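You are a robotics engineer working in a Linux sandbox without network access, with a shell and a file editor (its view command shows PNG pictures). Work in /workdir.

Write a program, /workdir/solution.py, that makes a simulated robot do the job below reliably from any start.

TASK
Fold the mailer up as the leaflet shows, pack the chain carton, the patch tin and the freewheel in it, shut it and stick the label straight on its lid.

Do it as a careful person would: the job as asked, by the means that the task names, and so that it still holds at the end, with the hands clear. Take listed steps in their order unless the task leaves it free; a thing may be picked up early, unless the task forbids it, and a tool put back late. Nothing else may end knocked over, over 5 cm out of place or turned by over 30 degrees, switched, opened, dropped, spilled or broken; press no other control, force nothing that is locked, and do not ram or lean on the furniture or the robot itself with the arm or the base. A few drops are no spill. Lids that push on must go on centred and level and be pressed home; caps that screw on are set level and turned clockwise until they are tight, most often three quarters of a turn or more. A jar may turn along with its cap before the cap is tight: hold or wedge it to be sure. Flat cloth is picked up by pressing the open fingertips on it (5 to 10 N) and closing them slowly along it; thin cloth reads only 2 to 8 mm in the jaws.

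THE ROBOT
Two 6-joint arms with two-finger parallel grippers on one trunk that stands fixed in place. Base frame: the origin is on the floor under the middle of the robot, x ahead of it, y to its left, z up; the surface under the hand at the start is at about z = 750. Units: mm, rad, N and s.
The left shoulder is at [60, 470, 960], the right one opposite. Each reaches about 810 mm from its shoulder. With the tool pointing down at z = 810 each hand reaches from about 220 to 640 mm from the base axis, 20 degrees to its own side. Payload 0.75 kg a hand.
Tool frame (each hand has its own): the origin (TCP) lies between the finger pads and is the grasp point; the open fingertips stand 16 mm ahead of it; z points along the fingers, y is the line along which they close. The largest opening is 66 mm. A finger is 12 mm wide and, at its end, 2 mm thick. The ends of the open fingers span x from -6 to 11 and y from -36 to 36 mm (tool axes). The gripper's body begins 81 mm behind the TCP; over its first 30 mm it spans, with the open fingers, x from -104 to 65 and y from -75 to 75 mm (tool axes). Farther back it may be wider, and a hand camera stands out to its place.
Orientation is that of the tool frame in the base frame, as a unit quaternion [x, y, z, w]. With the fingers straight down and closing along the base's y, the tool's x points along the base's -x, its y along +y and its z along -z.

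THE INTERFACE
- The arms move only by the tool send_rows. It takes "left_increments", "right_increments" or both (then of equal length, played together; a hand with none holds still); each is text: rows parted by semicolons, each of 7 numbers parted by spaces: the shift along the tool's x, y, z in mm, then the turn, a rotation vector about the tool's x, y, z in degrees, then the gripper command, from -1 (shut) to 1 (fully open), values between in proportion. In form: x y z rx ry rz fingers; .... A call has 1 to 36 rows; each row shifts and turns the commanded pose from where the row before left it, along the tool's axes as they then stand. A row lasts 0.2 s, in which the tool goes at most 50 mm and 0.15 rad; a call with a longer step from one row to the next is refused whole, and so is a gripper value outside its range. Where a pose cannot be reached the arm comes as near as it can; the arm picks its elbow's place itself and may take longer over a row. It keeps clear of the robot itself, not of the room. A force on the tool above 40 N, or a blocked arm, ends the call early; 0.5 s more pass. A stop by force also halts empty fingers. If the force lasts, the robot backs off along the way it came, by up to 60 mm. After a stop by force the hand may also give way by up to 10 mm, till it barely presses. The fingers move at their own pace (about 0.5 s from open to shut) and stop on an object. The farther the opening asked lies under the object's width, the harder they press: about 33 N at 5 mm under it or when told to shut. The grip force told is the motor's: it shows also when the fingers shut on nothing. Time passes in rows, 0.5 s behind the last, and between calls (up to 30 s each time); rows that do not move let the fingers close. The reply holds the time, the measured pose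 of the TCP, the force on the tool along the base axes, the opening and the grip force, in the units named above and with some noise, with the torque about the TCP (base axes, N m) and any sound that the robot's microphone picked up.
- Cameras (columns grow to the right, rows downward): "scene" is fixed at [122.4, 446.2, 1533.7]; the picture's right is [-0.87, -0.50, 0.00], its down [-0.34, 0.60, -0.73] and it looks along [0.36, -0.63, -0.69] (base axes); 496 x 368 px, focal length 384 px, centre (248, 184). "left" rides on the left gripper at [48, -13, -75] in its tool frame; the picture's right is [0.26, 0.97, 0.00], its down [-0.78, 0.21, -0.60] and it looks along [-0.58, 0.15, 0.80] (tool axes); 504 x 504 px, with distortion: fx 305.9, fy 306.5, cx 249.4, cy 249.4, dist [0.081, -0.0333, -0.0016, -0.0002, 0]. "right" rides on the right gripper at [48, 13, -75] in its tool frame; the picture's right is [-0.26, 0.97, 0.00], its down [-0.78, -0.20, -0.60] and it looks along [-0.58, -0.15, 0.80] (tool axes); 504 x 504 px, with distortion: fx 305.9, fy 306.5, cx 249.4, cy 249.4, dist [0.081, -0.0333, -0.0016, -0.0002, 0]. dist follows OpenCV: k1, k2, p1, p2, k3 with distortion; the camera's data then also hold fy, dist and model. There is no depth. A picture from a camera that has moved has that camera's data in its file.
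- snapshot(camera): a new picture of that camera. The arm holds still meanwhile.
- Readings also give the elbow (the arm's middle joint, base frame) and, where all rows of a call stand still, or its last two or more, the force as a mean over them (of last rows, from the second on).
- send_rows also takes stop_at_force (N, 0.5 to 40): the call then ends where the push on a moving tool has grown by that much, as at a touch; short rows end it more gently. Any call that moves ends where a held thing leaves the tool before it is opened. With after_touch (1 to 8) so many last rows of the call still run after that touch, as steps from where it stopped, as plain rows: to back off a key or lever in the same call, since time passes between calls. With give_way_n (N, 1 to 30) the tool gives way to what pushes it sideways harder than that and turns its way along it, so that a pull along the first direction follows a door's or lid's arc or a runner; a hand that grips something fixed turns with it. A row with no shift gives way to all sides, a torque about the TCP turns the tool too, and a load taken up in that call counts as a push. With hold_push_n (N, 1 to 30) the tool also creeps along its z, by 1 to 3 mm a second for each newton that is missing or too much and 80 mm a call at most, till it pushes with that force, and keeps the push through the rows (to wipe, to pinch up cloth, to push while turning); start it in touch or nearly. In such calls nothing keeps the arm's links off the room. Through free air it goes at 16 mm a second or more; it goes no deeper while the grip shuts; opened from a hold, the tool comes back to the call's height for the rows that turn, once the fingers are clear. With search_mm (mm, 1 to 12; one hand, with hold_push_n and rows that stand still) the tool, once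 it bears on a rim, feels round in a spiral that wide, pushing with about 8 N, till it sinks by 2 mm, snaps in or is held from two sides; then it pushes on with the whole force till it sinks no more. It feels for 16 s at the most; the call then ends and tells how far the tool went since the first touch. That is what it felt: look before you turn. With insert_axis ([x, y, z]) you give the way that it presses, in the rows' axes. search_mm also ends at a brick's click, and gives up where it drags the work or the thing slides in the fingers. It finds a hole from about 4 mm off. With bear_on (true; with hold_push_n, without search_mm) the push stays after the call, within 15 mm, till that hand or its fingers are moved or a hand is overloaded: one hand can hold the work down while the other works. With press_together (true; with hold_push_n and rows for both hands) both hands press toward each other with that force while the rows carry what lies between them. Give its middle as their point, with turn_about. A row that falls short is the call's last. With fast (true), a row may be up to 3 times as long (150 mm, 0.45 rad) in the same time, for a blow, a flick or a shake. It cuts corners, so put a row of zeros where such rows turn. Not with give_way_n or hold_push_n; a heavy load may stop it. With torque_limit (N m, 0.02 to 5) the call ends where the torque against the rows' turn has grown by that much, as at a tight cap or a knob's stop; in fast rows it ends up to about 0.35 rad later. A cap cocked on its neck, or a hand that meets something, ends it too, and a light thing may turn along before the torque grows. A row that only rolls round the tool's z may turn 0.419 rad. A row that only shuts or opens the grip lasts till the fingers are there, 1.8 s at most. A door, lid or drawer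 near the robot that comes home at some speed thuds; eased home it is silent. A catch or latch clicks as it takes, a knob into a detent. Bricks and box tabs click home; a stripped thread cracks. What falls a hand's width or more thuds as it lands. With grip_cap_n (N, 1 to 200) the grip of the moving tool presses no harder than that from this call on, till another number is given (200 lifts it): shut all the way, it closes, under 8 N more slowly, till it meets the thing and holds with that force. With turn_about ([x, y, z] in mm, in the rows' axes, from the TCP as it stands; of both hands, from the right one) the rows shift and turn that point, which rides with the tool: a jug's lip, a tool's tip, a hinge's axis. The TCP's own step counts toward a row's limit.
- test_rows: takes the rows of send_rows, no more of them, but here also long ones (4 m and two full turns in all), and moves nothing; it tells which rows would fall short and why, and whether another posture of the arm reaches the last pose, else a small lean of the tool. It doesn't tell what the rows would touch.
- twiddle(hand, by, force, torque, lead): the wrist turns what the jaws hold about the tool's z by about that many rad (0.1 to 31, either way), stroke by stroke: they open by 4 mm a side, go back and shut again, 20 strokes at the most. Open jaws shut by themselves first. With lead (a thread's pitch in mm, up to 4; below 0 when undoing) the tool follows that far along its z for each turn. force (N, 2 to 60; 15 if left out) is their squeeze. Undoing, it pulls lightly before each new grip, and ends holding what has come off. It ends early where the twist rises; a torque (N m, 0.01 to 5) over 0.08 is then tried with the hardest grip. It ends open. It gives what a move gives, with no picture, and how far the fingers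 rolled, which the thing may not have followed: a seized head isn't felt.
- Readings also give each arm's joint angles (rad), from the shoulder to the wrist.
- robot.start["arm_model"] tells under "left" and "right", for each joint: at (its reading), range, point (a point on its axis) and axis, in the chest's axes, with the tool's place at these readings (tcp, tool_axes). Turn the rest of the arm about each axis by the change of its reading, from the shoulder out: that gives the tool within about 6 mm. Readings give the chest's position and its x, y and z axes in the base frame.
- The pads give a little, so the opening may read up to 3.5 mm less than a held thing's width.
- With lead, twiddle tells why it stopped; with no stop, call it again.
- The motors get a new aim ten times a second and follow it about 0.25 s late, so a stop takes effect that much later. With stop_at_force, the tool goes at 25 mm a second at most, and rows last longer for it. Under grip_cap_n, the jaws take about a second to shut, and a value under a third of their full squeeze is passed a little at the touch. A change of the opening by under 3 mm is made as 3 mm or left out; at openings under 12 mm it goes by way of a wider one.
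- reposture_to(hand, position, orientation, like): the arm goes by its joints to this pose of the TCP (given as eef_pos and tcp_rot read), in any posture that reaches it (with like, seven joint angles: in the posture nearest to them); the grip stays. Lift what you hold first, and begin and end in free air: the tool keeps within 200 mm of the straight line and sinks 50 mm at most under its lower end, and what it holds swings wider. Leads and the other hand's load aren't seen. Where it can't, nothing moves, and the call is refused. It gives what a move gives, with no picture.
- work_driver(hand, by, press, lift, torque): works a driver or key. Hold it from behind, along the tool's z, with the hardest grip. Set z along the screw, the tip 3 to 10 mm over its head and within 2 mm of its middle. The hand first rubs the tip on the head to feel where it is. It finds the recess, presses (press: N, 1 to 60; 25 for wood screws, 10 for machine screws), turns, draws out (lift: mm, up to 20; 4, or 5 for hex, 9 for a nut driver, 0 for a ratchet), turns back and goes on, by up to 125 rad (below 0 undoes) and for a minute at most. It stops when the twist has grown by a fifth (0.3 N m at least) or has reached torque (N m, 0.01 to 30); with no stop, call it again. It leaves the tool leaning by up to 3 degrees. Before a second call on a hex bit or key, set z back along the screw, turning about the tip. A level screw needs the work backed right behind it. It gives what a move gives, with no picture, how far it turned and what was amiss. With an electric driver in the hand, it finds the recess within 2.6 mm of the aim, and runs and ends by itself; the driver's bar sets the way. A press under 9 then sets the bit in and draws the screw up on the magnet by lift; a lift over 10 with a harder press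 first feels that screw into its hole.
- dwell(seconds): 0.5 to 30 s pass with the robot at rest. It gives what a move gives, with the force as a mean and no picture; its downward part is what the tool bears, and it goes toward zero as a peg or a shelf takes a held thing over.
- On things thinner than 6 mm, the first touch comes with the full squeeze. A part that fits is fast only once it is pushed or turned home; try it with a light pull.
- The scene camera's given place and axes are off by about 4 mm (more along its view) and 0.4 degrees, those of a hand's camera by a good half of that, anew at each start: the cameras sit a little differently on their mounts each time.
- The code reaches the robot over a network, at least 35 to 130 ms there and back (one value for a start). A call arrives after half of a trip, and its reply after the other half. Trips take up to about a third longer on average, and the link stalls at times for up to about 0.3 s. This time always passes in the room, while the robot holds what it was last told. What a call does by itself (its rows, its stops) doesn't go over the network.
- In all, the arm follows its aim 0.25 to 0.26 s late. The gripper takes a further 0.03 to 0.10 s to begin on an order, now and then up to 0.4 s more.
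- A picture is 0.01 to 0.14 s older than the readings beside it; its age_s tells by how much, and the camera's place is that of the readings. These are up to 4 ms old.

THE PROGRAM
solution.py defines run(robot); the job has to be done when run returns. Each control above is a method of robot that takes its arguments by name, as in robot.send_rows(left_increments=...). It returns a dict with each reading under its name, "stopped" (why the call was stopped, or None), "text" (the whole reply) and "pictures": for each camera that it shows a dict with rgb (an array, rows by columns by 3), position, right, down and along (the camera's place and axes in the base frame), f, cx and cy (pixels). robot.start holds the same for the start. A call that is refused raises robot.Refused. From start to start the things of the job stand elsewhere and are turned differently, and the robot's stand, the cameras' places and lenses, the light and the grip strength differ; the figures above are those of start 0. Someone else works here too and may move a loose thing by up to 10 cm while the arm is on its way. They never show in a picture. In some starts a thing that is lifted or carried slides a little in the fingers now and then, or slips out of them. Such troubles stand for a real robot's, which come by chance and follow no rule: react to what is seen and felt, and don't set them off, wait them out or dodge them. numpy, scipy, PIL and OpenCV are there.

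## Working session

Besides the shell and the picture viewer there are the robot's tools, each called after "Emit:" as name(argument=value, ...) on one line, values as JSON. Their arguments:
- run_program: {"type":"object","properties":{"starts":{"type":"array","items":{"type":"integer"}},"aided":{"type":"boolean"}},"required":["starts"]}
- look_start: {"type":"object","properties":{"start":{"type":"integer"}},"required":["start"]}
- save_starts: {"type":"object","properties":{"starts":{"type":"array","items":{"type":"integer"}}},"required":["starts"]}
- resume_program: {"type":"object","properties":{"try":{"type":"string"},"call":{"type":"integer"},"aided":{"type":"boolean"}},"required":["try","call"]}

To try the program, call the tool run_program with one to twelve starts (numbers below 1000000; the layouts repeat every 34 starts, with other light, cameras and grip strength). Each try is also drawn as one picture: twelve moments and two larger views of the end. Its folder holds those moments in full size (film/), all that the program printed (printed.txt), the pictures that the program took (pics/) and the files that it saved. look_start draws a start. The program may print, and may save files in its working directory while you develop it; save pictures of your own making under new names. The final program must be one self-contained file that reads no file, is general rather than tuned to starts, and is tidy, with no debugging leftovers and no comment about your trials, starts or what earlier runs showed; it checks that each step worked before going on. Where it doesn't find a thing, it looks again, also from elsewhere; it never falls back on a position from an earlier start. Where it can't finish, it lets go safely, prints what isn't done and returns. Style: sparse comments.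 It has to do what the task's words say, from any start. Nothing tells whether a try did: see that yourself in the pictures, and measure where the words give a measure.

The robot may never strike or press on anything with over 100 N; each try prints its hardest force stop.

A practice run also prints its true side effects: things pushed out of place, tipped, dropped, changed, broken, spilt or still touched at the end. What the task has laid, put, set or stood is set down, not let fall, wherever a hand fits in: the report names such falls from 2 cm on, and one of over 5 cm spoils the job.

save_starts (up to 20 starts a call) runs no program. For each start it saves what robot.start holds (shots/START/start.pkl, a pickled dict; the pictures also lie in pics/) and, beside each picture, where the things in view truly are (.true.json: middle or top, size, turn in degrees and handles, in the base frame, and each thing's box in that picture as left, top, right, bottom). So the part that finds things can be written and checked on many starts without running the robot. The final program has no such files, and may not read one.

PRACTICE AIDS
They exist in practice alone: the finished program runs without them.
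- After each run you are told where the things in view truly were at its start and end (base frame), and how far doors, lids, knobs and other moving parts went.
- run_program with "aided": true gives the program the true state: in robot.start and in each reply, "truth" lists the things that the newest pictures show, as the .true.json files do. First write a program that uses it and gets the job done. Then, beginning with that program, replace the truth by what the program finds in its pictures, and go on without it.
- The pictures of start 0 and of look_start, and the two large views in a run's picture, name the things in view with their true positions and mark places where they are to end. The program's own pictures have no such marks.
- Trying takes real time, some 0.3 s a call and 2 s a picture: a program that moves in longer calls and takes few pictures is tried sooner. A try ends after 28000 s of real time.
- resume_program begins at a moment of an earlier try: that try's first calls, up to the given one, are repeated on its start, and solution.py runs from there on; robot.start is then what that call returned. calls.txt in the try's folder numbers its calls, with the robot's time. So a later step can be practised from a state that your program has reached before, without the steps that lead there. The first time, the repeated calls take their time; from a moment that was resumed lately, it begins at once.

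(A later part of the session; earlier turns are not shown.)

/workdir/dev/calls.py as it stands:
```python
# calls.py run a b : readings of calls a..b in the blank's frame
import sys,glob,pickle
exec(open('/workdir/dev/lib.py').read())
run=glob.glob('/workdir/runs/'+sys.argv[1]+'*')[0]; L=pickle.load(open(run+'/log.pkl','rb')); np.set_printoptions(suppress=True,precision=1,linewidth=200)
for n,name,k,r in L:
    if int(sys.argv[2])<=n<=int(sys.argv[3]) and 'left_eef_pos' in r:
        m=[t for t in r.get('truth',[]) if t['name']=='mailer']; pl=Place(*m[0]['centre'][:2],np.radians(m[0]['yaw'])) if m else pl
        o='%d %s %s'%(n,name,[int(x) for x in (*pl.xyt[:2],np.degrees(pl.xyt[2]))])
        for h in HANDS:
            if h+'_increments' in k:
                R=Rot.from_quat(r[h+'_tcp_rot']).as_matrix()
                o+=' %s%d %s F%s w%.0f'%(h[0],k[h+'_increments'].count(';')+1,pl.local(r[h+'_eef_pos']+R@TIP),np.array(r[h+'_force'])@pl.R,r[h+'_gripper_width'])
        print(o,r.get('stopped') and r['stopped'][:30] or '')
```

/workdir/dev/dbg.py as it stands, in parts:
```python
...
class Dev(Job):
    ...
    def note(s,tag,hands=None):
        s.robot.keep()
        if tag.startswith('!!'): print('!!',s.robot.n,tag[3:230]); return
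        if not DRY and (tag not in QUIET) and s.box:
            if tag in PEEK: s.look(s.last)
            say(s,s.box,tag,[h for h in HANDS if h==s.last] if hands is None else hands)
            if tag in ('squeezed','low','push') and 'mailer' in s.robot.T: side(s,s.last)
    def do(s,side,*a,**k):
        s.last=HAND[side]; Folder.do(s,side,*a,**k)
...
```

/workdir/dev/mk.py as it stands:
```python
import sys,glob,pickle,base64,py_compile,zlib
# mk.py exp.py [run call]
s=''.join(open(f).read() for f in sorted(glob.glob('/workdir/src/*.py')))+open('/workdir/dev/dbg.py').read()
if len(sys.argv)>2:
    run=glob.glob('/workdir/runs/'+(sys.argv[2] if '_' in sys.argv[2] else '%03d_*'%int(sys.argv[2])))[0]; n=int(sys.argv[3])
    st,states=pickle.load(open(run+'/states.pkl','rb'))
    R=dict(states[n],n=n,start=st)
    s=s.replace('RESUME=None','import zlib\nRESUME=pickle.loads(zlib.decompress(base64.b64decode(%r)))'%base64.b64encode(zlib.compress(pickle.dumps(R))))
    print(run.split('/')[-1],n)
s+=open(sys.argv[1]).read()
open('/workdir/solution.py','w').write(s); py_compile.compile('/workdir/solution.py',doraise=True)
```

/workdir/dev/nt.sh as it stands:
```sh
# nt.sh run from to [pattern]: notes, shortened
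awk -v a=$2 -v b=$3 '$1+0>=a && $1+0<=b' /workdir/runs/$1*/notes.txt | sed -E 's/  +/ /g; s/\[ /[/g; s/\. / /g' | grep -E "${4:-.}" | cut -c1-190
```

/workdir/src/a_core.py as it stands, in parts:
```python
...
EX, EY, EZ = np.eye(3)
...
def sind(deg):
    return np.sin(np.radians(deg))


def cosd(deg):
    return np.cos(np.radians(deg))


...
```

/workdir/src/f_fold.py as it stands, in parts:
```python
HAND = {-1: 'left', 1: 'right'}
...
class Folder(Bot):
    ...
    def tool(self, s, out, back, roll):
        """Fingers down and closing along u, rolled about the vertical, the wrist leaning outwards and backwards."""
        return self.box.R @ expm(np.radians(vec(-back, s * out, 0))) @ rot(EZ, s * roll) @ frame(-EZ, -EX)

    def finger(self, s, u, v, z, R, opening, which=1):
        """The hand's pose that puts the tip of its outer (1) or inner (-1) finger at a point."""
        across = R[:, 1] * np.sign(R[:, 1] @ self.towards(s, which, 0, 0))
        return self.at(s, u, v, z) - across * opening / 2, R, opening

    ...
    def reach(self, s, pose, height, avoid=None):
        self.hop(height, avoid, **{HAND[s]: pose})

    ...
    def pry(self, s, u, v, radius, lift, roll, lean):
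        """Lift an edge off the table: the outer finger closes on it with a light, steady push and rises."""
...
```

```bash
cd /workdir && for r in runs/097_* runs/098_*; do echo $r; grep -B2 -A1 -m1 ' side r' $r/notes.txt | sed -E 's/  +/ /g; s/\[ /[/g; s/\. / /g; s/\[3[0-9]+ [^]]*\]//; s/(FW|LBE|LFE|RBE|RFE)[0-9]+ ?//g' | cut -c1-120; done
```

```text
runs/097_start1
244 closed r [197.6 -13.7 4.4] e[2 1.3 1.1] F[12 -7 12] w53  
245 pried r [185.9 -13.8 41.8] e[2.3 1.2 -0.5] F[9 -2 -2] w53  RIW21 RWT15 
246 side r [202.7 -14.5 14.7] e[1 0.5 1.1] F[2 -2 14] w57  RIW4 
248 side r [64.9 -14.3 62.8] e[8.6 2.3 -2.3] F[16 -7 6] w59  RIW6 ROW91 RWT2 
runs/097_start10
260 closed r [199.9 -12.9 3.2] e[4.3 2.1 -0.1] F[16 -8 10] w49  
261 pried r [187 -13.7 43 ] e[3.4 1.4 0.7] F[9 -4 -1] w49  RIW24 RWT14 
262 side r [201.6 -14.1 14.2] e[-0.1 0.9 0.5] F[0 0 4] w58  RIW6 
264 side r [64.7 -12.8 62.7] e[8.3 3.9 -2.4] F[16 -7 7] w60  RIW8 ROW91 
runs/097_start12
252 closed r [198.3 -15 4.4] e[2.7 -0 1.1] F[11 -7 11] w52  
253 pried r [187.9 -14.7 40.8] e[4.3 0.3 -1.5] F[8 -1 -4] w53  RIW20 RWT15 
254 side r [204 -14.9 14.5] e[2.3 0.1 0.9] F[5 -4 16] w57  RIW5 
256 side r [65.7 -13.5 62.3] e[9.4 3.1 -2.7] F[15 -6 5] w60  RIW6 ROW91 
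runs/097_start13
200 closed r [201.6 -16 3.8] e[6 -1 0.5] F[20 -10 16] w52  
201 pried r [189 -14.8 42.2] e[5.4 0.2 -0.1] F[14 -4 0] w51  RIW22 RWT14 
202 side r [201.7 -15.5 14.8] e[-0 -0.5 1.1] F[-1 0 3] w58  RIW4 
204 side r [64 -13.2 63.3] e[7.7 3.5 -1.7] F[17 -6 7] w60  RIW7 ROW91 
runs/097_start17
runs/097_start2
196 closed r [197.9 -13 4.2] e[2.2 2 0.9] F[17 -8 13] w54  
197 pried r [185.8 -14.3 42.9] e[2.2 0.7 0.6] F[10 -1 -3] w54  RIW22 RWT15 
198 side r [200.6 -15.4 14.7] e[-1.1 -0.4 1.1] F[-2 3 3] w58  RIW6 
200 side r [65.1 -13.9 61.6] e[8.8 2.7 -3.5] F[20 -8 8] w59  RIW7 ROW91 RWT2 
runs/097_start22
196 closed r [198 -14.2 4.9] e[2.4 0.8 1.6] F[12 -7 9] w53  
197 pried r [185.3 -14.4 44.3] e[1.7 0.6 2 ] F[8 -3 -3] w53  RIW23 RWT16 
198 side r [202.5 -15.4 15.2] e[0.8 -0.4 1.6] F[3 -4 13] w58  RIW6 
200 side r [64.8 -14.2 64.4] e[8.5 2.5 -0.7] F[17 -7 6] w60  RIW7 ROW91 RWT2 
runs/097_start5
204 closed r [199.4 -14.8 3.8] e[3.8 0.2 0.5] F[14 -9 10] w49  
205 pried r [186.1 -14.6 43.6] e[2.5 0.4 1.3] F[11 -4 -2] w48  RIW24 RWT15 
206 side r [201.9 -15 14.3] e[0.2 -0 0.7] F[-1 2 3] w58  RIW6 
208 side r [64.6 -14.5 63.1] e[8.3 2.2 -1.9] F[18 -8 7] w59  RIW8 ROW91 
runs/097_start8
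204 closed r [200.4 -14.6 4.3] e[4.8 0.4 1.1] F[18 -9 13] w54  
205 pried r [189.7 -14.6 41 ] e[6.1 0.4 -1.3] F[12 -5 0] w54  RIW20 RWT13 
206 side r [201.9 -13.8 14.8] e[0.2 1.2 1.2] F[2 -3 10] w57  RIW3 
208 side r [64.9 -14 63.4] e[8.5 2.7 -1.6] F[16 -7 5] w59  RIW6 ROW91 
runs/097_start9
280 closed r [198 -14.4 4.1] e[2.4 0.6 0.8] F[12 -5 12] w50  
281 pried r [186.8 -14.3 41.7] e[3.2 0.7 -0.6] F[10 -2 -2] w50  RIW21 RWT14 
282 side r [201.9 -15.2 14.7] e[0.2 -0.2 1.1] F[0 -2 9] w58  RIW5 
284 side r [64.4 -13.7 62.3] e[8.1 2.9 -2.7] F[16 -6 6] w59  RIW7 ROW91 
runs/098_start11
214 closed r [202.4 -13.8 4.9] e[6.8 1.2 1.6] F[21 -10 21] w54  
215 pried r [188.8 -13.8 40.6] e[5.2 1.3 -1.7] F[14 -4 0] w50  RIW21 RWT14 
216 side r [201.3 -14.5 15.5] e[-0.4 0.5 1.9] F[3 -2 10] w58  RIW4 
218 side r [64.9 -12.7 63.1] e[8.5 4 -1.9] F[20 -9 9] w59  RIW6 ROW91 
runs/098_start12
255 closed r [199.1 -14.1 4.2] e[3.5 0.9 0.9] F[12 -3 14] w52  
256 pried r [189.1 -14.9 40 ] e[5.5 0.1 -2.3] F[10 -3 -3] w52  RIW19 RWT15 
257 side r [204.9 -14.6 14.3] e[3.2 0.4 0.7] F[6 -5 18] w58  RIW5 
259 side r [65.8 -13.3 62.8] e[9.4 3.4 -2.3] F[16 -7 7] w60  RIW5 ROW91 
runs/098_start15
197 closed r [198.1 -14.3 4.2] e[2.5 0.7 0.9] F[12 -7 8] w51  
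198 pried r [186.6 -13.9 42 ] e[3 1.1 -0.3] F[12 -4 -1] w51  RIW21 RWT15 
199 side r [201.4 -16 14.7] e[-0.3 -1 1.1] F[2 -3 11] w58  RIW4 
201 side r [64.4 -14.6 62.3] e[8.1 2.1 -2.8] F[17 -6 5] w60  RIW6 ROW90 
runs/098_start17
208 closed r [200.8 -15.6 4.5] e[5.2 -0.6 1.2] F[18 -7 12] w56  
209 pried r [188.2 -16.9 42.2] e[4.6 -1.9 -0.1] F[15 -4 1] w56  RIW21 RWT14 
210 side r [201.5 -17 15.2] e[-0.2 -2 1.6] F[2 0 8] w59  RIW2 RWT-2 
212 side r [56.9 -16.9 64.9] e[0.5 -0.2 -0.2] F[8 -3 3] w57  
runs/098_start20
219 closed r [200.5 -14.3 4.9] e[4.9 0.7 1.6] F[17 -12 17] w57  
220 pried r [189.2 -14 42.9] e[5.6 1 0.6] F[14 -6 0] w57  RIW21 RWT14 
221 side r [202.8 -13.6 15.6] e[1.1 1.4 2 ] F[2 0 7] w58  RIW3 RWT-2 
223 side r [58 -14.3 65.4] e[1.7 2.3 0.3] F[8 -3 2] w58  
runs/098_start25
212 closed r [200.7 -15.3 4 ] e[5.1 -0.2 0.7] F[17 -7 15] w52  
213 pried r [189.8 -14.7 42 ] e[6.2 0.3 -0.3] F[14 -5 0] w51  RIW21 RWT14 
214 side r [201.7 -15 14.7] e[0 0 1.1] F[1 0 7] w58  RIW4 
216 side r [64.2 -14 63.4] e[7.8 2.7 -1.7] F[17 -8 7] w60  RIW7 ROW91 RWT6 
runs/098_start28
207 closed r [201.9 -14.4 3.5] e[6.3 0.6 0.2] F[17 -11 15] w54  stops so far: 1, the hardest at 40 N
208 pried r [188.4 -14.2 40.4] e[4.8 0.8 -1.9] F[10 -4 -2] w50  RIW20 RWT15 stops so far: 1, the hardest at 40 N
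209 side r [202.9 -15.8 14.1] e[1.2 -0.8 0.5] F[3 -3 12] w58  RIW4 RWT-2 stops so far: 1, the hardest at 40 N
211 side r [65.6 -14.7 60.8] e[9.3 2 -4.2] F[15 -8 6] w59  RIW6 ROW91 stops so far: 1, the hardest at 40 N
runs/098_start3
219 closed r [197.2 -14.9 4.6] e[1.6 0.1 1.3] F[14 -7 12] w53  
220 pried r [184.9 -14.8 42.8] e[1.3 0.2 0.5] F[8 -3 -3] w52  RIW22 RWT15 
221 side r [201.4 -15 15.4] e[-0.3 -0 1.8] F[1 -2 11] w58  RIW6 
223 side r [63.9 -13.9 62.2] e[7.6 2.8 -2.9] F[17 -9 7] w60  RIW7 ROW91 
runs/098_start5
206 closed r [198.4 -15 4.1] e[2.8 0.1 0.8] F[13 -9 10] w51  
207 pried r [186.8 -14.6 41.7] e[3.3 0.4 -0.5] F[9 -3 -4] w51  RIW21 RWT15 
208 side r [202.6 -15.2 14.5] e[0.9 -0.2 0.9] F[2 1 10] w58  RIW5 
210 side r [65 -14.9 61.3] e[8.7 1.8 -3.8] F[17 -8 6] w59  RIW6 ROW91 RWT2 
runs/098_start7
228 closed r [198.7 -14.2 4.5] e[3.1 0.8 1.2] F[14 -6 13] w54  
229 pried r [184.4 -14.9 42.8] e[0.8 0.1 0.5] F[7 -3 -4] w53  RIW26 RWT15 
230 side r [201.5 -14.8 14.9] e[-0.2 0.2 1.3] F[1 -1 7] w58  RIW10 
232 side r [65.9 -14.9 62 ] e[9.5 1.7 -3 ] F[18 -8 6] w60  RIW10 ROW91 
```

```bash
cd /workdir && for r in runs/097_* runs/096_*; do echo $r; grep -B2 -A2 ' side l' $r/notes.txt | sed -E 's/  +/ /g; s/\[ /[/g; s/\. / /g; s/(FW|LBE|LFE|RBE|RFE|RIW|ROW|RWT|BW)[0-9]+ ?//g' | cut -c1-150 | grep -v '^--'; done | head -80; grep -h '^!!' runs/097_*/notes.txt
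```

```text
runs/097_start1
300 closed l [-198.1 -14.8 4 ] e[-2.5 0.2 0.7] F[-15 -9 9] w51 [344 -28 751 y-90 t0] 
301 pried l [-184 -13.8 44.3] e[-0.4 1.2 2 ] F[-8 -3 -3] w51 [345 -29 751 y-90 t0] LIW22 LWT18 
302 side l [-201.8 -15 14.6] e[-0.1 0 1 ] F[2 2 3] w58 [345 -29 751 y-90 t0] LIW6 LWT4 
304 side l [-64.6 -12.5 63.3] e[-8.2 4.2 -1.8] F[-18 -5 6] w59 [345 -29 751 y-90 t0] LIW7 LOW90 LWT5 
312 == t930 v2 s0.14 err [-1.5 -3 0.5] RT-6 RI+6 | [346 -30 751 y-90 t0] LIW7 
314 upright l [-133.6 0.5 85 ] e[-2 2 -0.2] F[-8 -5 1] w56 [346 -30 751 y-90 t0] LIW10 LOW84 LWT8 
runs/097_start10
316 closed l [-198.7 -13.6 4.2] e[-3 1.4 0.9] F[-14 -6 13] w51 [345 -25 751 y-89 t0] 
317 pried l [-185.3 -13.2 42 ] e[-1.7 1.8 -0.3] F[-6 1 -4] w50 [345 -26 751 y-89 t0] LIW24 LWT15 
318 side l [-202.4 -14.2 14.6] e[-0.7 0.8 1 ] F[-1 -3 9] w58 [345 -26 752 y-89 t0] LIW9 
320 side l [-64.1 -10.7 61.8] e[-7.8 5.9 -3.2] F[-17 -4 5] w59 [346 -27 751 y-89 t0] LIW9 LOW90 LWT2 
328 == t967 v2 s0.13 err [0 -1.5 1 ] RT-8 RI+7 | [346 -27 751 y-89 t0] LIW9 
330 upright l [-133.7 0.9 85.4] e[-2.1 2.3 0.2] F[-8 -4 2] w57 [346 -27 751 y-89 t0] LIW12 LOW84 LWT5 
runs/097_start12
308 closed l [-194.4 -12.8 4.6] e[1.2 2.2 1.4] F[-13 -7 8] w52 [330 -20 751 y-85 t0] 
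309 pried l [-185 -11.5 41 ] e[-1.5 3.5 -1.3] F[-6 0 -4] w49 [331 -21 751 y-85 t0] LIW16 LWT18 
310 side l [-203.5 -12.7 15.1] e[-1.8 2.3 1.4] F[-6 -5 16] w58 [331 -21 751 y-85 t0] LWT4 
!! 311 lift_side (-1,): stopped in row 3 (left hand): the force on the tool passed its limit at 40 N (the readings are from after the stop); the comma
317 == t927 v2 s0.22 err [0 -2 -0.3] | [331 -21 751 y-85 t0] LWT4 stops so far: 1, the hardest at 40 N
339 closed l [-196.7 -14.6 4.2] e[-1 0.5 0.9] F[-12 -4 6] w49 [332 -25 751 y-86 t0] LWT4 stops so far: 2, the hardest at 40 N
340 pried l [-182.9 -13.9 44.8] e[0.7 1.1 2.5] F[-5 1 -3] w34 [332 -25 751 y-86 t0] LIW18 LWT31 stops so far: 2, the hardest at 40 N
341 side l [-203.5 -16.2 14.7] e[-1.8 -1.2 1 ] F[-4 0 12] w58 [332 -25 752 y-85 t0] LIW5 LWT11 stops so far: 2, the hardest at 40 N
343 side l [-62.7 -13.2 64.5] e[-6.4 3.5 -0.5] F[-15 -3 4] w59 [334 -26 751 y-87 t0] LIW5 LOW90 LWT12 stops so far: 2, the hardest at 40 N
348 == t1005 v1 s0.19 err [-0.5 4.5 0.5] LID-7 | [334 -26 751 y-87 t0] LIW5 stops so far: 2, the hardest at 40 N
350 upright l [-131.2 2.9 87.6] e[0.4 4.4 2.5] F[-6 -3 2] w56 [334 -26 751 y-87 t0] LIW9 LOW76 LWT18 stops so far: 2, the hardest at 40 N
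runs/097_start13
272 closed l [-199.8 -14.3 3.9] e[-4.2 0.7 0.6] F[-10 -4 5] w47 [346 -28 751 y-90 t0] 
273 pried l [-186.4 -13.8 43.9] e[-2.8 1.2 1.6] F[-6 -1 -4] w47 [346 -28 751 y-90 t0] LIW18 LWT20 
274 side l [-204.9 -15.1 14.9] e[-3.2 -0.1 1.2] F[-2 0 9] w58 [346 -28 751 y-90 t0] LIW2 LWT3 
276 side l [-64.9 -15.2 64.1] e[-8.6 1.5 -1 ] F[-14 -5 4] w58 [346 -28 751 y-90 t0] LIW5 LOW90 LWT6 
284 == t823 v2 s0.13 err [-0.7 -0.3 0.2] | [347 -28 751 y-90 t0] LIW4 
286 upright l [-132.1 -2.2 85.2] e[-0.5 -0.7 0 ] F[-6 -4 2] w56 [347 -28 751 y-90 t0] LIW7 LOW83 LWT9 
runs/097_start17
runs/097_start2
252 closed l [-199 -13.9 4.1] e[-3.4 1.2 0.8] F[-15 -9 11] w53 [349 -27 751 y-92 t0] 
253 pried l [-185.1 -13.3 42.5] e[-1.5 1.7 0.2] F[-8 -1 -3] w52 [349 -28 751 y-92 t0] LIW25 LWT15 
254 side l [-201.5 -15.2 15.2] e[0.2 -0.2 1.6] F[-3 -2 10] w58 [349 -28 751 y-92 t0] LIW8 
256 side l [-65.2 -9.3 62.9] e[-8.9 7.3 -2.1] F[-18 -6 6] w60 [351 -29 751 y-92 t0] LIW9 LOW90 
264 == t797 v2 s0.11 err [-5 5.5 -0.3] | [351 -29 751 y-92 t0] LIW9 
266 upright l [-131.9 0.6 86.6] e[-0.3 2.1 1.4] F[-7 -5 2] w56 [351 -29 751 y-92 t0] LIW12 LOW82 LWT4 
runs/097_start22
256 closed l [-195 -14.9 4 ] e[0.6 0.1 0.7] F[-12 -7 6] w50 [350 -40 751 y-86 t0] 
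257 pried l [-184.6 -13.6 41.8] e[-1 1.4 -0.5] F[-7 0 -5] w45 [351 -42 751 y-86 t0] LIW17 LWT19 
258 side l [-202.3 -14.9 14.2] e[-0.6 0.1 0.6] F[-3 -2 11] w58 [351 -42 752 y-86 t0] LIW2 LWT4 
260 side l [-60.2 -14.2 63.8] e[-3.9 2.4 -1.3] F[-14 -5 4] w59 [351 -42 751 y-86 t0] LIW4 LOW90 LWT10 
265 == t777 v1 s0.20 err [-4 2.5 -0.5] | [352 -42 751 y-87 t0] LIW4 
267 upright l [-131.1 0.9 86.3] e[0.5 2.4 1.1] F[-7 -3 3] w56 [352 -42 751 y-87 t0] LIW7 LOW80 LWT15 
runs/097_start5
runs/097_start8
260 closed l [-200.1 -14.2 3.6] e[-4.5 0.8 0.3] F[-13 -6 11] w50 [360 -23 751 y-88 t0] 
261 pried l [-188.7 -13.9 40.7] e[-5.1 1.1 -1.6] F[-9 -2 -3] w50 [360 -23 751 y-88 t0] LIW19 LWT17 
262 side l [-204.1 -15.4 14.7] e[-2.4 -0.4 1.1] F[-1 0 8] w58 [360 -23 751 y-88 t0] LIW5 LWT2 
264 side l [-65.2 -11.6 62.2] e[-8.9 5.1 -2.8] F[-17 -5 4] w59 [362 -24 751 y-89 t0] LIW5 LOW90 LWT3 
272 == t796 v2 s0.15 err [-0.5 -0.5 -0.8] LID-5 | [362 -25 751 y-89 t0] LIW5 
274 upright l [-134.9 -2.1 84.1] e[-3.3 -0.6 -1.1] F[-8 -6 4] w56 [362 -25 751 y-89 t0] LIW8 LOW84 LWT6 
runs/097_start9
336 closed l [-197.1 -14.6 4.4] e[-1.4 0.4 1.2] F[-14 -6 8] w50 [351 -31 751 y-89 t0] 
337 pried l [-183.7 -13.6 43.8] e[-0.1 1.4 1.5] F[-6 0 -4] w50 [351 -31 751 y-90 t0] LIW17 LWT21 
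338 side l [-201.1 -16.6 15.1] e[0.6 -1.6 1.5] F[0 0 7] w58 [351 -31 752 y-89 t0] LIW3 LWT6 
340 side l [-62.8 -12.5 63.5] e[-6.4 4.2 -1.6] F[-16 -5 5] w59 [352 -32 751 y-90 t0] LIW4 LOW90 LWT6 
345 == t1043 v1 s0.16 err [-1.5 2.5 -0.8] | [353 -32 751 y-90 t0] LIW4 
347 upright l [-132.3 0.9 85.7] e[-0.7 2.4 0.5] F[-6 -4 2] w56 [353 -32 751 y-90 t0] LIW7 LOW82 LWT10 
runs/096_start1
runs/096_start10
267 closed l [-198.1 -14.3 4.3] e[-2.5 0.7 1 ] F[-15 -6 10] w52 [364 -19 752 y-86 t1] 
268 pried l [-184.2 -14.1 43.3] e[-0.6 0.9 1 ] F[-8 0 -4] w51 [365 -21 751 y-86 t0] LIW17 LWT20 
269 side l [-201.5 -15.6 14.9] e[0.1 -0.6 1.3] F[-2 0 8] w58 [365 -21 751 y-86 t0] LIW2 LWT5 
271 side l [-63.4 -12.4 63.6] e[-7.1 4.2 -1.5] F[-19 -5 6] w60 [365 -21 751 y-87 t0] LIW3 LOW90 LWT6 
276 == t780 s0.18 err [1 2 -1.5] | [365 -21 751 y-86 t0] LIW3 
278 upright l [-131.5 2 88.4] e[0.1 3.5 3.2] F[-6 -4 1] w56 [365 -20 752 y-86 t0] LIW8 LOW81 LWT11 
runs/096_start11
runs/096_start13
248 closed l [-200.4 -14 3.6] e[-4.8 1 0.3] F[-14 -7 10] w49 [364 -22 751 y-95 t0] 
249 pried l [-182.4 -11.8 46.2] e[1.2 3.2 3.9] F[-5 -1 -4] w37 [364 -22 751 y-96 t0] LIW22 LOW5 LWT21 
250 side l [-203.3 -15.5 14.5] e[-1.6 -0.5 0.9] F[0 -2 4] w58 [364 -22 751 y-95 t0] LIW7 LWT6 
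252 side l [-65.7 -10 63 ] e[-9.4 6.7 -2 ] F[-17 -7 5] w59 [364 -22 751 y-95 t0] LIW8 LOW90 LWT7 
257 == t741 s0.18 err [-0.5 -2 -0.3] RT+5 RI-5 | [364 -22 751 y-95 t0] LIW8 
259 upright l [-133.1 0.3 84.6] e[-1.6 1.8 -0.6] F[-6 -5 2] w56 [364 -22 751 y-95 t0] LIW11 LOW81 LWT10 
runs/096_start14
!! 181 overfold_front (): the front has sprung back
!! 201 overfold_front (): the front has sprung back
!! 501 stick_label (): the right hand cannot reach [346. -56. 910.]
!! 181 overfold_front (): the front has sprung back
!! 197 overfold_front (): the front has sprung back
!! 213 overfold_front (): the front has sprung back
!! 189 overfold_front (): the front has sprung back
!! 209 overfold_front (): the front has sprung back
!! 311 lift_side (-1,): stopped in row 3 (left hand): the force on the tool passed its limit at 40 N (the readings are from after the stop); the commanded pose is now the measured one
!! 325 lift_side (-1,): stopped in row 4 (left hand): the force on the tool passed its limit at 40 N (the readings are from after the stop); the commanded pose is now the measured one
!! 449 pack ('chain carton',): the left hand cannot reach [557. 206. 860.]
!! 462 pack ('chain carton',): the left hand cannot reach [557. 206. 860.]
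!! 475 pack ('chain carton',): the left hand cannot reach [557. 206. 860.]
!! 305 raise_front (): the card does not come up
!! 381 raise_front (): the card does not come up
!! 453 raise_front (): the card does not come up
!! 525 raise_front (): the card does not come up
!! 309 pack ('patch tin',): the patch tin has slipped out
!! 455 stick_label (): the label is no longer where it was
!! 467 stick_label (): the label is no longer where it was
!! 479 stick_label (): the label is no longer where it was
!! 491 stick_label (): the label is no longer where it was
!! 248 roll_right_side (): stopped in row 4 (left hand): the force on the tool passed its limit at 40 N (the readings are from after the stop); the commanded pose is now the measured one
!! 272 roll_right_side (): stopped in row 7 (right hand): the force on the tool passed its limit at 40 N (the readings are from after the stop); the commanded pose is now the measured one
!! 282 roll_right_side (): the mailer is not to be seen
!! 292 roll_right_side (): the mailer is not to be seen
!! 436 shut (): a wing of the lid sticks out
!! 471 shut (): a wing of the lid sticks out
!! 489 shut (): a wing of the lid sticks out
!! 507 shut (): a wing of the lid sticks out
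!! 33 lay_out (): the chain carton is not in the fingers
!! 197 overfold_front (): the front has sprung back
!! 217 overfold_front (): the front has sprung back
!! 237 overfold_front (): the front has sprung back
```

```bash
cd /workdir && python dev/calls.py 098_start17 196 213 | cut -c1-160; sh dev/nt.sh 098_start17 190 208; cat dev/e52.py; cat dev/dry.py | head -60
```

```text
196 send_rows [330, -22, -93] r5 [127.2 -65.8  32.9] F[1.5 2.  8.7] w2 
197 send_rows [330, -22, -92] r32 [ 54.5 -39.4  33.6] F[0.  2.2 9. ] w3 
198 dwell [331, -22, -92] 
199 send_rows [331, -22, -92] r14 [ 79.5 -17.9  32.9] F[-8.4  6.2 -3.9] w36 
200 send_rows [331, -22, -92] l29 [-278.8    5.8  158.6] F[ 2.6  8.4 -3.3] w66 r29 [231.9  24.5 160. ] F[-3.5  6.9 -2.1] w66 
204 send_rows [331, -22, -92] l25 [-65.8  12.9  13.1] F[0.4 1.4 3.7] w0 
205 send_rows [332, -24, -92] l7 [-65.7  12.8   1.3] F[-2.2 -4.6 14.4] w0 
206 send_rows [332, -24, -92] r18 [201.3 -17.1  14.9] F[-1.3  3.4  4.3] w58 
207 send_rows [332, -24, -92] r5 [201.2 -18.    3.8] F[ 2.9 -0.3 17.3] w58 
208 send_rows [332, -24, -92] r7 [198.6 -17.4   3.5] F[18.4 -7.4 12.4] w56 
209 send_rows [333, -23, -92] r19 [187.  -19.4  41.3] F[14.6 -4.4  1.2] w56 
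210 send_rows [333, -22, -92] r7 [200.9 -20.9  14.2] F[2.4 0.1 7.7] w59 
211 send_rows [334, -21, -93] r36 [ 98.3 -19.4  66.1] F[ 6.1 -3.9  2. ] w57 
212 send_rows [334, -21, -93] r10 [ 56.7 -20.   64.5] F[ 7.6 -2.5  2.9] w57 
213 dwell [334, -21, -93] 
192 == t509 v2 s0.22 err [0.5 0 -0.3] | [331 -22 752 y-92 t0] LFE91 RBE102 RFE-22 
198 ear over r [55 -42 35.] e[1.4 4.1 0.5] F[1 1 5] w3 [331 -22 751 y-92 t0] FW86 LBE102 LFE91 RFE153 
203 == t555 v2 s0.23 err [-1 -0.5 -0.3] | [331 -22 752 y-92 t0] LFE91 RBE102 RFE91 
208 closed r [200.8 -15.6 4.5] e[5.2 -0.6 1.2] F[18 -7 12] w56 [332 -24 751 y-92 t0] FW90 LBE102 LFE91 RFE91 
@guarded
def run(b,robot,V):
    b.box=DRY; b.arms['left'].goal=vec(*PARK); b.arms['right'].goal=vec(*PARK)
    def t(f,*a):
        try: f(*a)
        except Failed as e:
            import traceback; print('FAILED',f.__name__,a,e,[f.name for f in traceback.extract_tb(e.__traceback__)][2:4])
            for h,arm in b.arms.items(): arm.goal=vec(*STAND_BY); arm.opening=66; arm.push=0*EZ
    t(b.fold_back_ear,1)
    t(b.fold_back_ear,-1)
    t(b.raise_front)
    t(b.overfold_front)
    t(b.fold_front_ear,-1)
    t(b.fold_front_ear,1)
    t(b.lift_side,1)
    t(b.roll_right_side)
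    t(b.lift_side,-1)
    t(b.roll_left_side)
    t(b.bend_lid_back)
    t(b.shut)
# kinematic dry run of solution.py: reach, slab, table and hand-hand clearance
import sys,io,contextlib,traceback
g={}; exec(open('/workdir/dev/geo.py').read(),g)
s={'__name__':'sol'}; exec(compile(open('/workdir/solution.py').read(),'/workdir/solution.py','exec'),s); np=s['np']
seen={}; RP=[]
def play(self,paths,options=None):
    where=[f.lineno for f in traceback.extract_stack() if f.filename.endswith('solution.py') and f.name not in ('move','go','swing','hop','do','reach','sense','stand_by','check')][-1]
    stack=[f.name for f in traceback.extract_stack()]; where=(where,[f.lineno for f in traceback.extract_stack() if f.name=='run'][-1])
    for i in range(max(map(len,paths.values()))):
        for h,p in paths.items():
            a=self.arms[h]; q,a.opening,a.push=p[min(i,len(p)-1)]; a.goal=a.q=q.copy(); a.width=max(a.opening,2.6)
        o=g['clear'](getattr(self,'box',None) or g['Place'](2000,0,0),self.folds,**{h:(*a.pose,a.opening) for h,a in self.arms.items()})
        for k,d in o.items():
            if (k[1]=='table' or k[1] in g['PANELS']) and ((k[0][2]=='f' and (k[1]=='table' or 'reach' not in stack or k[0][0] not in [h[0] for h in paths] or i<9)) or d>(1 if k[0][2]=='f' else 6)): continue
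            if ':' in k[1] and d>12: continue
            seen.setdefault(where,{})[k]=min(d,seen.get(where,{}).get(k,99))
        RP.append((where,*self.arms['right'].pose,self.arms['right'].opening))
    return None
s['Bot'].play=play; s['DRY']=s['Place'](float(sys.argv[2]),float(sys.argv[3]),np.radians(float(sys.argv[4]) if len(sys.argv)>4 else -90)) if len(sys.argv)>3 else True; s['Log'].save=lambda self:None
S=g['start'](int(sys.argv[1]) if len(sys.argv)>1 else 19)
import json,glob
for f in glob.glob('/workdir/shots/%d/pics/*scene.true.json'%(int(sys.argv[1]) if len(sys.argv)>1 else 19)):
    t=json.load(open(f)); TR=t if isinstance(t,list) else [v for v in t.values() if isinstance(v,list)][0]
if not s['RESUME']: S['truth']=TR
class Fake:
    start=dict(S); Refused=Exception
    def __getattr__(self,n): return lambda **k: dict(S)
if s['RESUME']: Fake.start={'pictures':{}}; s['RESUME']['start']['pictures']=S['pictures']
s['Bot'].update=lambda self,r:None
buf=io.StringIO()
try:
  with contextlib.redirect_stdout(buf): s['run'](Fake())
except Exception as e: print('EXC',repr(e),traceback.extract_tb(e.__traceback__)[-1][1:3])
for l in buf.getvalue().split('\n'):
    if 'FAILED' in l or 'DRY' in l: print(l)
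L=open('/workdir/solution.py').read().split('\n')
done=set()
for w,o in seen.items():
  key=g['fmt'](dict(sorted(o.items(),key=lambda x:x[1])[:3]))
  if key not in done: done.add(key); print('DRY',L[w[1]-1].strip()[:44],'|',L[w[0]-1].strip()[:34],'->',g['fmt'](dict(sorted(o.items(),key=lambda x:x[1])[:3])))

import pickle; pickle.dump([(L[w[1]-1].strip()[4:]+' '+L[w[0]-1].strip()[5:30],*r) for w,*r in RP],open('/workdir/tmp/rp.pkl','wb'))
```

```bash
cd /workdir && cat > dev/e55.py <<'E'
PEEK=('pried','x','closed')
@guarded
def run(b,robot,V):
    s=1
    def tip(angle, r, out, back=0):
        return b.finger(s, 93.3 + r * cosd(angle), -15, r * sind(angle), b.tool(s, out, back, 0), 58)
    b.reach(s, tip(5, 139, 8.5), 80)
    b.pry(s, 224.3, -15, 66, 32, 0, 10)
    for x in ((15,127,26),(17,125,32),(21,123,32),(28,122,32),(36,120,32),(45,118,32)):
        b.do(s,[(*tip(*x)[:2],None,0*EZ)],5); b.note('x')
    b.do(s,[tip(45,118,32)],5,cap=200); b.note('x')
    way=[tip(*x) for x in ((45, 112, 32), (52, 85, 32, -5), (60, 60, 30, -12), (80, 58, 22, -21), (99, 58, 16, -24))]
    b.do(s,way,5); b.note('x')
E
python dev/mk.py dev/e55.py 098_start17 205
```

```text
098_start17 205
```

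Emit:
resume_program(try="098_start17", call=205, aided=true)

```text
start 17: the program ran to its end; ended at 592 s after 22 calls; force stops 0; side effects: spares box is still touched; picture: runs/099_start17/film.png
truly, at the start (base frame, mm): mailer middle [291.0, -48.0, 751.0], turned -115.0 degrees; chain carton middle [549.0, 97.0, 759.0], turned 9.0 degrees; mailer inside top [295.0, -49.0, 753.0], turned -115.0 degrees; patch tin middle [357.0, 296.0, 758.0], turned -8.0 degrees; freewheel middle [243.0, 158.0, 758.0], turned -178.0 degrees; label middle [442.0, -330.0, 825.0], turned -123.0 degrees; mailer right back ear middle [321.0, -188.0, 751.0], turned to 0.0 degrees (shut 90.0, open 0.0); mailer back wall middle [371.0, -85.0, 751.0], turned to -0.0 degrees (shut 90.0, open 0.0); mailer left inner wall middle [373.0, 128.0, 751.0], turned to 0.0 degrees (shut 90.0, open 0.0); mailer right outer wall middle [239.0, -161.0, 751.0], turned to -0.0 degrees (shut 90.0, open 0.0); mailer right lid wing middle [405.0, -217.0, 751.0], turned to 0.0 degrees (shut 90.0, open 0.0); mailer left wall top middle [359.0, 97.0, 751.0], turned to 0.0 degrees (shut 90.0, open 0.0); mailer lid middle [449.0, -121.0, 751.0], turned to -0.0 degrees (shut 90.0, open 0.0); mailer right wall top middle [224.0, -193.0, 751.0], turned to 0.0 degrees (shut 90.0, open 0.0); mailer left outer wall middle [344.0, 66.0, 751.0], turned to -0.0 degrees (shut 90.0, open 0.0); mailer right inner wall middle [209.0, -224.0, 751.0], turned to 0.0 degrees (shut 90.0, open 0.0)
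truly, at the end (base frame, mm): mailer middle [333.0, -22.0, 751.0], turned -92.0 degrees; chain carton middle [491.0, 297.0, 759.0], turned 0.0 degrees; mailer inside top [337.0, -22.0, 753.0], turned -92.0 degrees; patch tin middle [357.0, 296.0, 758.0], turned -8.0 degrees; freewheel middle [600.0, 290.0, 758.0], turned -44.0 degrees; label middle [442.0, -330.0, 825.0], turned -123.0 degrees; mailer left outer wall middle [339.0, 103.0, 752.0], turned to 0.1 degrees (shut 90.0, open 0.0); mailer left front ear middle [306.0, 69.0, 782.0], turned to 90.8 degrees (shut 90.0, open 0.0); mailer right front ear middle [298.0, -110.0, 782.0], turned to 91.2 degrees (shut 90.0, open 0.0); mailer left back ear middle [424.0, 59.0, 776.0], turned to 101.9 degrees (shut 90.0, open 0.0); mailer left wall top middle [340.0, 138.0, 752.0], turned to -0.1 degrees (shut 90.0, open 0.0); mailer front wall middle [277.0, -20.0, 783.0], turned to 89.8 degrees (shut 90.0, open 0.0); mailer back wall middle [421.0, -26.0, 751.0], turned to 0.0 degrees (shut 90.0, open 0.0); mailer right outer wall middle [328.0, -147.0, 752.0], turned to 0.1 degrees (shut 90.0, open 0.0); mailer left inner wall middle [342.0, 172.0, 752.0], turned to -0.0 degrees (shut 90.0, open 0.0); mailer right back ear middle [416.0, -110.0, 776.0], turned to 101.8 degrees (shut 90.0, open 0.0)
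truly, parts that move: mailer right back ear turns from 90 (shut) to 0 (open) degrees: 0 at the start, -0.1 to 172 on the way, 101.8 at the end; mailer back wall turns from 90 (shut) to 0 (open) degrees: -0 at the start, -0 to -0 on the way, 0 at the end; mailer left inner wall turns from 90 (shut) to 0 (open) degrees: 0 at the start, 0 to 0.1 on the way, -0 at the end; mailer right outer wall turns from 90 (shut) to 0 (open) degrees: -0 at the start, -0.1 to 2 on the way, 0.1 at the end; mailer right lid wing turns from 90 (shut) to 0 (open) degrees: 0 at the start, 0 to 0.4 on the way, 0.4 at the end; mailer left wall top turns from 90 (shut) to 0 (open) degrees: 0 at the start, -0.1 to 0 on the way, -0.1 at the end; mailer lid turns from 90 (shut) to 0 (open) degrees: -0 at the start, -0 to -0 on the way, -0 at the end; mailer right wall top turns from 90 (shut) to 0 (open) degrees: 0 at the start, -1.5 to 14.2 on the way, -1.5 at the end
END 227 592.0 [333 -22 751 y-92 t0] FW90 LBE102 LFE91 RBE102 RFE91
```

```bash
cd /workdir && sh dev/nt.sh 099 200 260 | sed -E 's/(FW|LBE|LFE|RBE|RFE)[0-9]+ ?//g'; ls runs/099_start17/pics | head -20; cat dev/snap.py
```

```text
209 closed r [200.4 -15.1 4.7] e[4.8 -0.1 1.4] F[18 -7 11] w57 [332 -24 751 y-92 t0] 
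211 pried r [193.1 -17.8 39 ] e[4.6 -2.8 -2.2] F[7 2 0] w57 [332 -22 751 y-93 t0] RIW14 RWT12 
213 x r [194.7 -16.9 42.1] e[4.8 -1.9 -3.4] F[3 3 -2] w56 [333 -22 751 y-93 t0] RIW14 RWT12 
215 x r [193.8 -16 48.6] e[5.6 -1 -3.3] F[10 2 1] w56 [333 -22 751 y-93 t0] RIW17 RWT13 
217 x r [187.5 -15.7 58.3] e[4 -0.7 -1.2] F[12 -5 0] w56 [333 -22 751 y-92 t0] RIW28 RWT13 
219 x r [175.1 -15.6 73 ] e[-1.3 -0.6 0.3] F[1 0 -2] w41 [333 -22 751 y-92 t0] RIW47 ROW2 RWT14 
221 x r [163.3 -17.4 86.6] e[-2.5 -2.4 0.7] F[0 0 -5] w18 [333 -22 751 y-92 t0] RIW21 
223 x r [151.8 -16.1 99.2] e[-0.4 -1 0.3] F[0 0 -6] w0 [333 -22 751 y-92 t0] RIW21 
225 x r [152.2 -16.5 99.1] e[0.1 -1.5 0.2] F[1 -1 -2] w58 [333 -22 751 y-92 t0] RIW21 
227 x r [55.5 -16.5 66.2] e[-0.8 0.1 1.1] F[8 -2 2] w58 [333 -22 751 y-92 t0] 
252_right.json
252_right.png
255_right.json
255_right.png
257_right.json
257_right.png
259_right.json
259_right.png
261_right.json
261_right.png
263_right.json
263_right.png
265_right.json
265_right.png
267_right.json
267_right.png
269_right.json
269_right.png
271_right.json
271_right.png
# snap.py scale run:call ... : snapshots (the first at or after that call) side by side
import sys,glob,pickle,cv2,numpy as np
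k=float(sys.argv[1]); ims=[]; C={}
for a in sys.argv[2:]:
    r,c=a.split(':')[:2]; r=glob.glob('/workdir/runs/'+r)[0]
    if r not in C: C[r]=pickle.load(open(r+'/log.pkl','rb'))
    n,_,kw,rep=next(x for x in C[r] if x[0]>=int(c) and x[1]=='snapshot'); im=rep['pictures'][kw['camera']]['rgb'][...,::-1]
    im=np.pad(im,((0,504-im.shape[0]),(0,504-im.shape[1]),(0,0))); im=(255*(im/255.)**.75).astype(np.uint8); ims.append(im); print(n,kw['camera'],end='; ')
c=min(len(ims),3 if len(ims)!=4 else 2)
while len(ims)%c: ims.append(ims[0]*0)
im=np.vstack([np.hstack(ims[i:i+c]) for i in range(0,len(ims),c)])
cv2.imwrite('/workdir/tmp/m.png',cv2.resize(im,None,fx=k,fy=k,interpolation=cv2.INTER_CUBIC if k>1 else cv2.INTER_AREA))
```

```bash
cd /workdir && cat > dev/e55.py <<'E'
PEEK=('pried','x','closed')
@guarded
def run(b,robot,V):
    s=1
    def tip(angle, r, out, back=0, w=58):
        return b.finger(s, 93.3 + r * cosd(angle), -15, r * sind(angle), b.tool(s, out, back, 0), w)
    b.reach(s, tip(5, 139, 8.5), 80)
    b.pry(s, 224.3, -15, 66, 36, 0, 18)
    w=b.arms[HAND[s]].width
    for x in ((18,125,30),(23,125,32),(28,124,32),(34,122,32),(40,118,32),(45,112,32)):
        b.do(s,[(*tip(*x,w=w),0*EZ)],5,cap=200); b.note('x')
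    way=[tip(*x) for x in ((52, 85, 32, -5), (60, 60, 30, -12), (80, 58, 22, -21), (99, 58, 16, -24))]
    b.do(s,way,5); b.note('x')
E
python dev/mk.py dev/e55.py 098_start17 205
cat > dev/n2.sh <<'E'
sh /workdir/dev/nt.sh "$@" | sed -E 's/(FW|LBE|LFE|RBE|RFE)[0-9]+ ?//g'
E
```

```text
098_start17 205
```

Emit:
resume_program(try="098_start17", call=205, aided=true)

```text
start 17: the program ran to its end; ended at 591 s after 20 calls; force stops 0; side effects: spares box is still touched; spares box right side is still touched; picture: runs/100_start17/film.png
truly, at the start (base frame, mm): mailer middle [291.0, -48.0, 751.0], turned -115.0 degrees; chain carton middle [549.0, 97.0, 759.0], turned 9.0 degrees; mailer inside top [295.0, -49.0, 753.0], turned -115.0 degrees; patch tin middle [357.0, 296.0, 758.0], turned -8.0 degrees; freewheel middle [243.0, 158.0, 758.0], turned -178.0 degrees; label middle [442.0, -330.0, 825.0], turned -123.0 degrees; mailer right back ear middle [321.0, -188.0, 751.0], turned to 0.0 degrees (shut 90.0, open 0.0); mailer back wall middle [371.0, -85.0, 751.0], turned to -0.0 degrees (shut 90.0, open 0.0); mailer left inner wall middle [373.0, 128.0, 751.0], turned to 0.0 degrees (shut 90.0, open 0.0); mailer right outer wall middle [239.0, -161.0, 751.0], turned to -0.0 degrees (shut 90.0, open 0.0); mailer right lid wing middle [405.0, -217.0, 751.0], turned to 0.0 degrees (shut 90.0, open 0.0); mailer left wall top middle [359.0, 97.0, 751.0], turned to 0.0 degrees (shut 90.0, open 0.0); mailer lid middle [449.0, -121.0, 751.0], turned to -0.0 degrees (shut 90.0, open 0.0); mailer right wall top middle [224.0, -193.0, 751.0], turned to 0.0 degrees (shut 90.0, open 0.0); mailer left outer wall middle [344.0, 66.0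, 751.0], turned to -0.0 degrees (shut 90.0, open 0.0); mailer right inner wall middle [209.0, -224.0, 751.0], turned to 0.0 degrees (shut 90.0, open 0.0)
truly, at the end (base frame, mm): mailer middle [334.0, -20.0, 751.0], turned -93.0 degrees; chain carton middle [491.0, 297.0, 759.0], turned 0.0 degrees; mailer inside top [338.0, -21.0, 753.0], turned -93.0 degrees; patch tin middle [357.0, 296.0, 758.0], turned -8.0 degrees; freewheel middle [600.0, 290.0, 758.0], turned -44.0 degrees; label middle [442.0, -330.0, 825.0], turned -123.0 degrees; mailer right wall top middle [329.0, -113.0, 818.0], turned to 1.0 degrees (shut 90.0, open 0.0); mailer right inner wall middle [329.0, -111.0, 852.0], turned to 0.3 degrees (shut 90.0, open 0.0); mailer right front ear middle [297.0, -102.0, 782.0], turned to 103.8 degrees (shut 90.0, open 0.0); mailer left outer wall middle [341.0, 104.0, 752.0], turned to 0.0 degrees (shut 90.0, open 0.0); mailer right outer wall middle [329.0, -113.0, 783.0], turned to 90.8 degrees (shut 90.0, open 0.0); mailer left front ear middle [307.0, 71.0, 782.0], turned to 90.7 degrees (shut 90.0, open 0.0); mailer left back ear middle [425.0, 59.0, 776.0], turned to 101.9 degrees (shut 90.0, open 0.0); mailer left wall top middle [342.0, 139.0, 752.0], turned to -0.1 degrees (shut 90.0, open 0.0); mailer front wall middle [277.0, -17.0, 783.0], turned to 89.5 degrees (shut 90.0, open 0.0); mailer back wall middle [422.0, -25.0, 751.0], turned to 0.0 degrees (shut 90.0, open 0.0)
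truly, parts that move: mailer right back ear turns from 90 (shut) to 0 (open) degrees: 0 at the start, 0 to 101.8 on the way, 101.8 at the end; mailer back wall turns from 90 (shut) to 0 (open) degrees: -0 at the start, -0 to -0 on the way, 0 at the end; mailer left inner wall turns from 90 (shut) to 0 (open) degrees: 0 at the start, 0 to 0 on the way, -0 at the end; mailer right outer wall turns from 90 (shut) to 0 (open) degrees: -0 at the start, -0 to 90.8 on the way, 90.8 at the end; mailer right lid wing turns from 90 (shut) to 0 (open) degrees: 0 at the start, 0 to 0 on the way, 0 at the end; mailer left wall top turns from 90 (shut) to 0 (open) degrees: 0 at the start, -0.1 to 0 on the way, -0.1 at the end; mailer lid turns from 90 (shut) to 0 (open) degrees: -0 at the start, -0 to -0 on the way, -0 at the end; mailer right wall top turns from 90 (shut) to 0 (open) degrees: 0 at the start, -0.5 to 5.1 on the way, 1 at the end
END 225 590.7 [334 -20 751 y-93 t0] FW90 LBE102 LFE91 RFE104 ROW91
```

```bash
cd /workdir && sh dev/n2.sh 100 200 260
```

```text
209 closed r [202.6 -15.1 3.6] e[7 -0 0.3] F[21 -5 14] w49 [333 -23 751 y-92 t0] 
211 pried r [184.6 -17.8 49.3] e[-3.6 -2.8 1.6] F[-5 6 -5] w26 [333 -20 751 y-93 t0] RIW-9 ROW32 RWT3 
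213 x r [198.8 -15.3 47 ] e[-2.2 -0.3 1.9] F[-3 3 0] w26 [334 -20 751 y-93 t0] ROW20 RWT2 
215 x r [197.1 -15.9 54.6] e[-0.2 -0.9 -1.1] F[-5 5 -6] w26 [334 -20 751 y-93 t0] ROW23 RWT2 
217 x r [189.8 -14.7 65.4] e[-2 0.3 0.3] F[3 -1 -6] w26 [334 -20 751 y-93 t0] RIW3 ROW27 RWT2 
219 x r [182.7 -15.2 75.3] e[-0.8 -0.2 0.2] F[1 0 -6] w26 [334 -20 751 y-93 t0] RIW4 ROW32 RWT3 
221 x r [171.3 -15.6 81.6] e[-1.4 -0.6 -1.1] F[-1 2 -4] w26 [334 -20 751 y-93 t0] RIW6 ROW36 RWT4 
223 x r [160.6 -15.8 84.9] e[-0.9 -0.8 -1.2] F[5 -6 2] w26 [334 -20 751 y-93 t0] RIW7 ROW40 RWT5 
225 x r [62.9 -15.2 63.9] e[6.5 1.5 -1.2] F[16 -5 6] w59 [334 -20 751 y-93 t0] ROW91 
```

```bash
cd /workdir && sed -i 's/66, 36, 0, 18)/66, 36, 0, 6)/' dev/e55.py && python dev/mk.py dev/e55.py 098_start17 205
```

```text
098_start17 205
```

Emit:
resume_program(try="098_start17", call=205, aided=true)

```text
start 17: the program ran to its end; ended at 590 s after 20 calls; force stops 0; side effects: spares box is still touched; spares box right front ear is still touched; picture: runs/101_start17/film.png
truly, at the start (base frame, mm): mailer middle [291.0, -48.0, 751.0], turned -115.0 degrees; chain carton middle [549.0, 97.0, 759.0], turned 9.0 degrees; mailer inside top [295.0, -49.0, 753.0], turned -115.0 degrees; patch tin middle [357.0, 296.0, 758.0], turned -8.0 degrees; freewheel middle [243.0, 158.0, 758.0], turned -178.0 degrees; label middle [442.0, -330.0, 825.0], turned -123.0 degrees; mailer right back ear middle [321.0, -188.0, 751.0], turned to 0.0 degrees (shut 90.0, open 0.0); mailer back wall middle [371.0, -85.0, 751.0], turned to -0.0 degrees (shut 90.0, open 0.0); mailer left inner wall middle [373.0, 128.0, 751.0], turned to 0.0 degrees (shut 90.0, open 0.0); mailer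 right outer wall middle [239.0, -161.0, 751.0], turned to -0.0 degrees (shut 90.0, open 0.0); mailer right lid wing middle [405.0, -217.0, 751.0], turned to 0.0 degrees (shut 90.0, open 0.0); mailer left wall top middle [359.0, 97.0, 751.0], turned to 0.0 degrees (shut 90.0, open 0.0); mailer lid middle [449.0, -121.0, 751.0], turned to -0.0 degrees (shut 90.0, open 0.0); mailer right wall top middle [224.0, -193.0, 751.0], turned to 0.0 degrees (shut 90.0, open 0.0); mailer left outer wall middle [344.0, 66.0, 751.0], turned to -0.0 degrees (shut 90.0, open 0.0); mailer right inner wall middle [209.0, -224.0, 751.0], turned to 0.0 degrees (shut 90.0, open 0.0)
truly, at the end (base frame, mm): mailer middle [333.0, -21.0, 751.0], turned -93.0 degrees; chain carton middle [491.0, 297.0, 759.0], turned 0.0 degrees; mailer inside top [337.0, -22.0, 753.0], turned -93.0 degrees; patch tin middle [357.0, 296.0, 758.0], turned -8.0 degrees; freewheel middle [600.0, 290.0, 758.0], turned -44.0 degrees; label middle [442.0, -330.0, 825.0], turned -123.0 degrees; mailer left outer wall middle [339.0, 104.0, 752.0], turned to 0.0 degrees (shut 90.0, open 0.0); mailer right front ear middle [297.0, -104.0, 782.0], turned to 102.1 degrees (shut 90.0, open 0.0); mailer left front ear middle [306.0, 70.0, 782.0], turned to 90.7 degrees (shut 90.0, open 0.0); mailer left back ear middle [424.0, 59.0, 776.0], turned to 101.9 degrees (shut 90.0, open 0.0); mailer left wall top middle [341.0, 138.0, 752.0], turned to -0.1 degrees (shut 90.0, open 0.0); mailer front wall middle [276.0, -18.0, 783.0], turned to 89.1 degrees (shut 90.0, open 0.0); mailer back wall middle [421.0, -26.0, 751.0], turned to 0.0 degrees (shut 90.0, open 0.0); mailer right outer wall middle [327.0, -146.0, 752.0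], turned to 0.2 degrees (shut 90.0, open 0.0); mailer left inner wall middle [343.0, 173.0, 752.0], turned to -0.0 degrees (shut 90.0, open 0.0); mailer right back ear middle [416.0, -110.0, 776.0], turned to 101.8 degrees (shut 90.0, open 0.0)
truly, parts that move: mailer right back ear turns from 90 (shut) to 0 (open) degrees: 0 at the start, 0 to 101.8 on the way, 101.8 at the end; mailer back wall turns from 90 (shut) to 0 (open) degrees: -0 at the start, -0 to -0 on the way, 0 at the end; mailer left inner wall turns from 90 (shut) to 0 (open) degrees: 0 at the start, 0 to 0 on the way, -0 at the end; mailer right outer wall turns from 90 (shut) to 0 (open) degrees: -0 at the start, -0.1 to 2.2 on the way, 0.2 at the end; mailer right lid wing turns from 90 (shut) to 0 (open) degrees: 0 at the start, 0 to 0 on the way, 0 at the end; mailer left wall top turns from 90 (shut) to 0 (open) degrees: 0 at the start, -0.1 to 0 on the way, -0.1 at the end; mailer lid turns from 90 (shut) to 0 (open) degrees: -0 at the start, -0 to -0 on the way, -0 at the end; mailer right wall top turns from 90 (shut) to 0 (open) degrees: 0 at the start, -1.7 to 14.7 on the way, -1.6 at the end
END 225 589.5 [333 -21 751 y-93 t0] FW89 LBE102 LFE91 RBE102 RFE102
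```

```bash
cd /workdir && sh dev/n2.sh 101 200 260
```

```text
209 closed r [201.2 -14.9 4.3] e[5.6 0.1 1.1] F[18 -7 12] w55 [332 -24 751 y-92 t0] 
211 pried r [191.6 -18 40.3] e[5.5 -3 -1.9] F[11 -2 0] w53 [333 -22 751 y-93 t0] RIW17 RWT13 
213 x r [192.7 -17.4 49.7] e[3.2 -2.4 -2.1] F[5 3 -2] w52 [333 -21 751 y-93 t0] RIW20 RWT13 
215 x r [188.1 -17.2 60.7] e[2.1 -2.2 -2.1] F[0 4 -4] w51 [333 -21 751 y-93 t0] RIW24 ROW2 RWT15 
217 x r [177.7 -16.3 72.3] e[-2.8 -1.3 0.2] F[0 0 -7] w51 [333 -21 751 y-93 t0] RIW7 RWT-2 
219 x r [171.4 -16.2 82.1] e[-0.7 -1.2 -0 ] F[0 -1 -6] w51 [333 -21 751 y-93 t0] RIW7 RWT-2 
221 x r [160.1 -15.6 88.7] e[-1.3 -0.6 -1.1] F[2 0 -6] w51 [333 -21 751 y-93 t0] RIW7 RWT-2 
223 x r [148.7 -16 92.6] e[-1.5 -1 -0.6] F[5 -5 2] w51 [333 -21 751 y-93 t0] RIW7 RWT-2 
225 x r [56.1 -18.3 64.9] e[-0.2 -1.6 -0.2] F[8 -2 2] w57 [333 -21 751 y-93 t0] 
```

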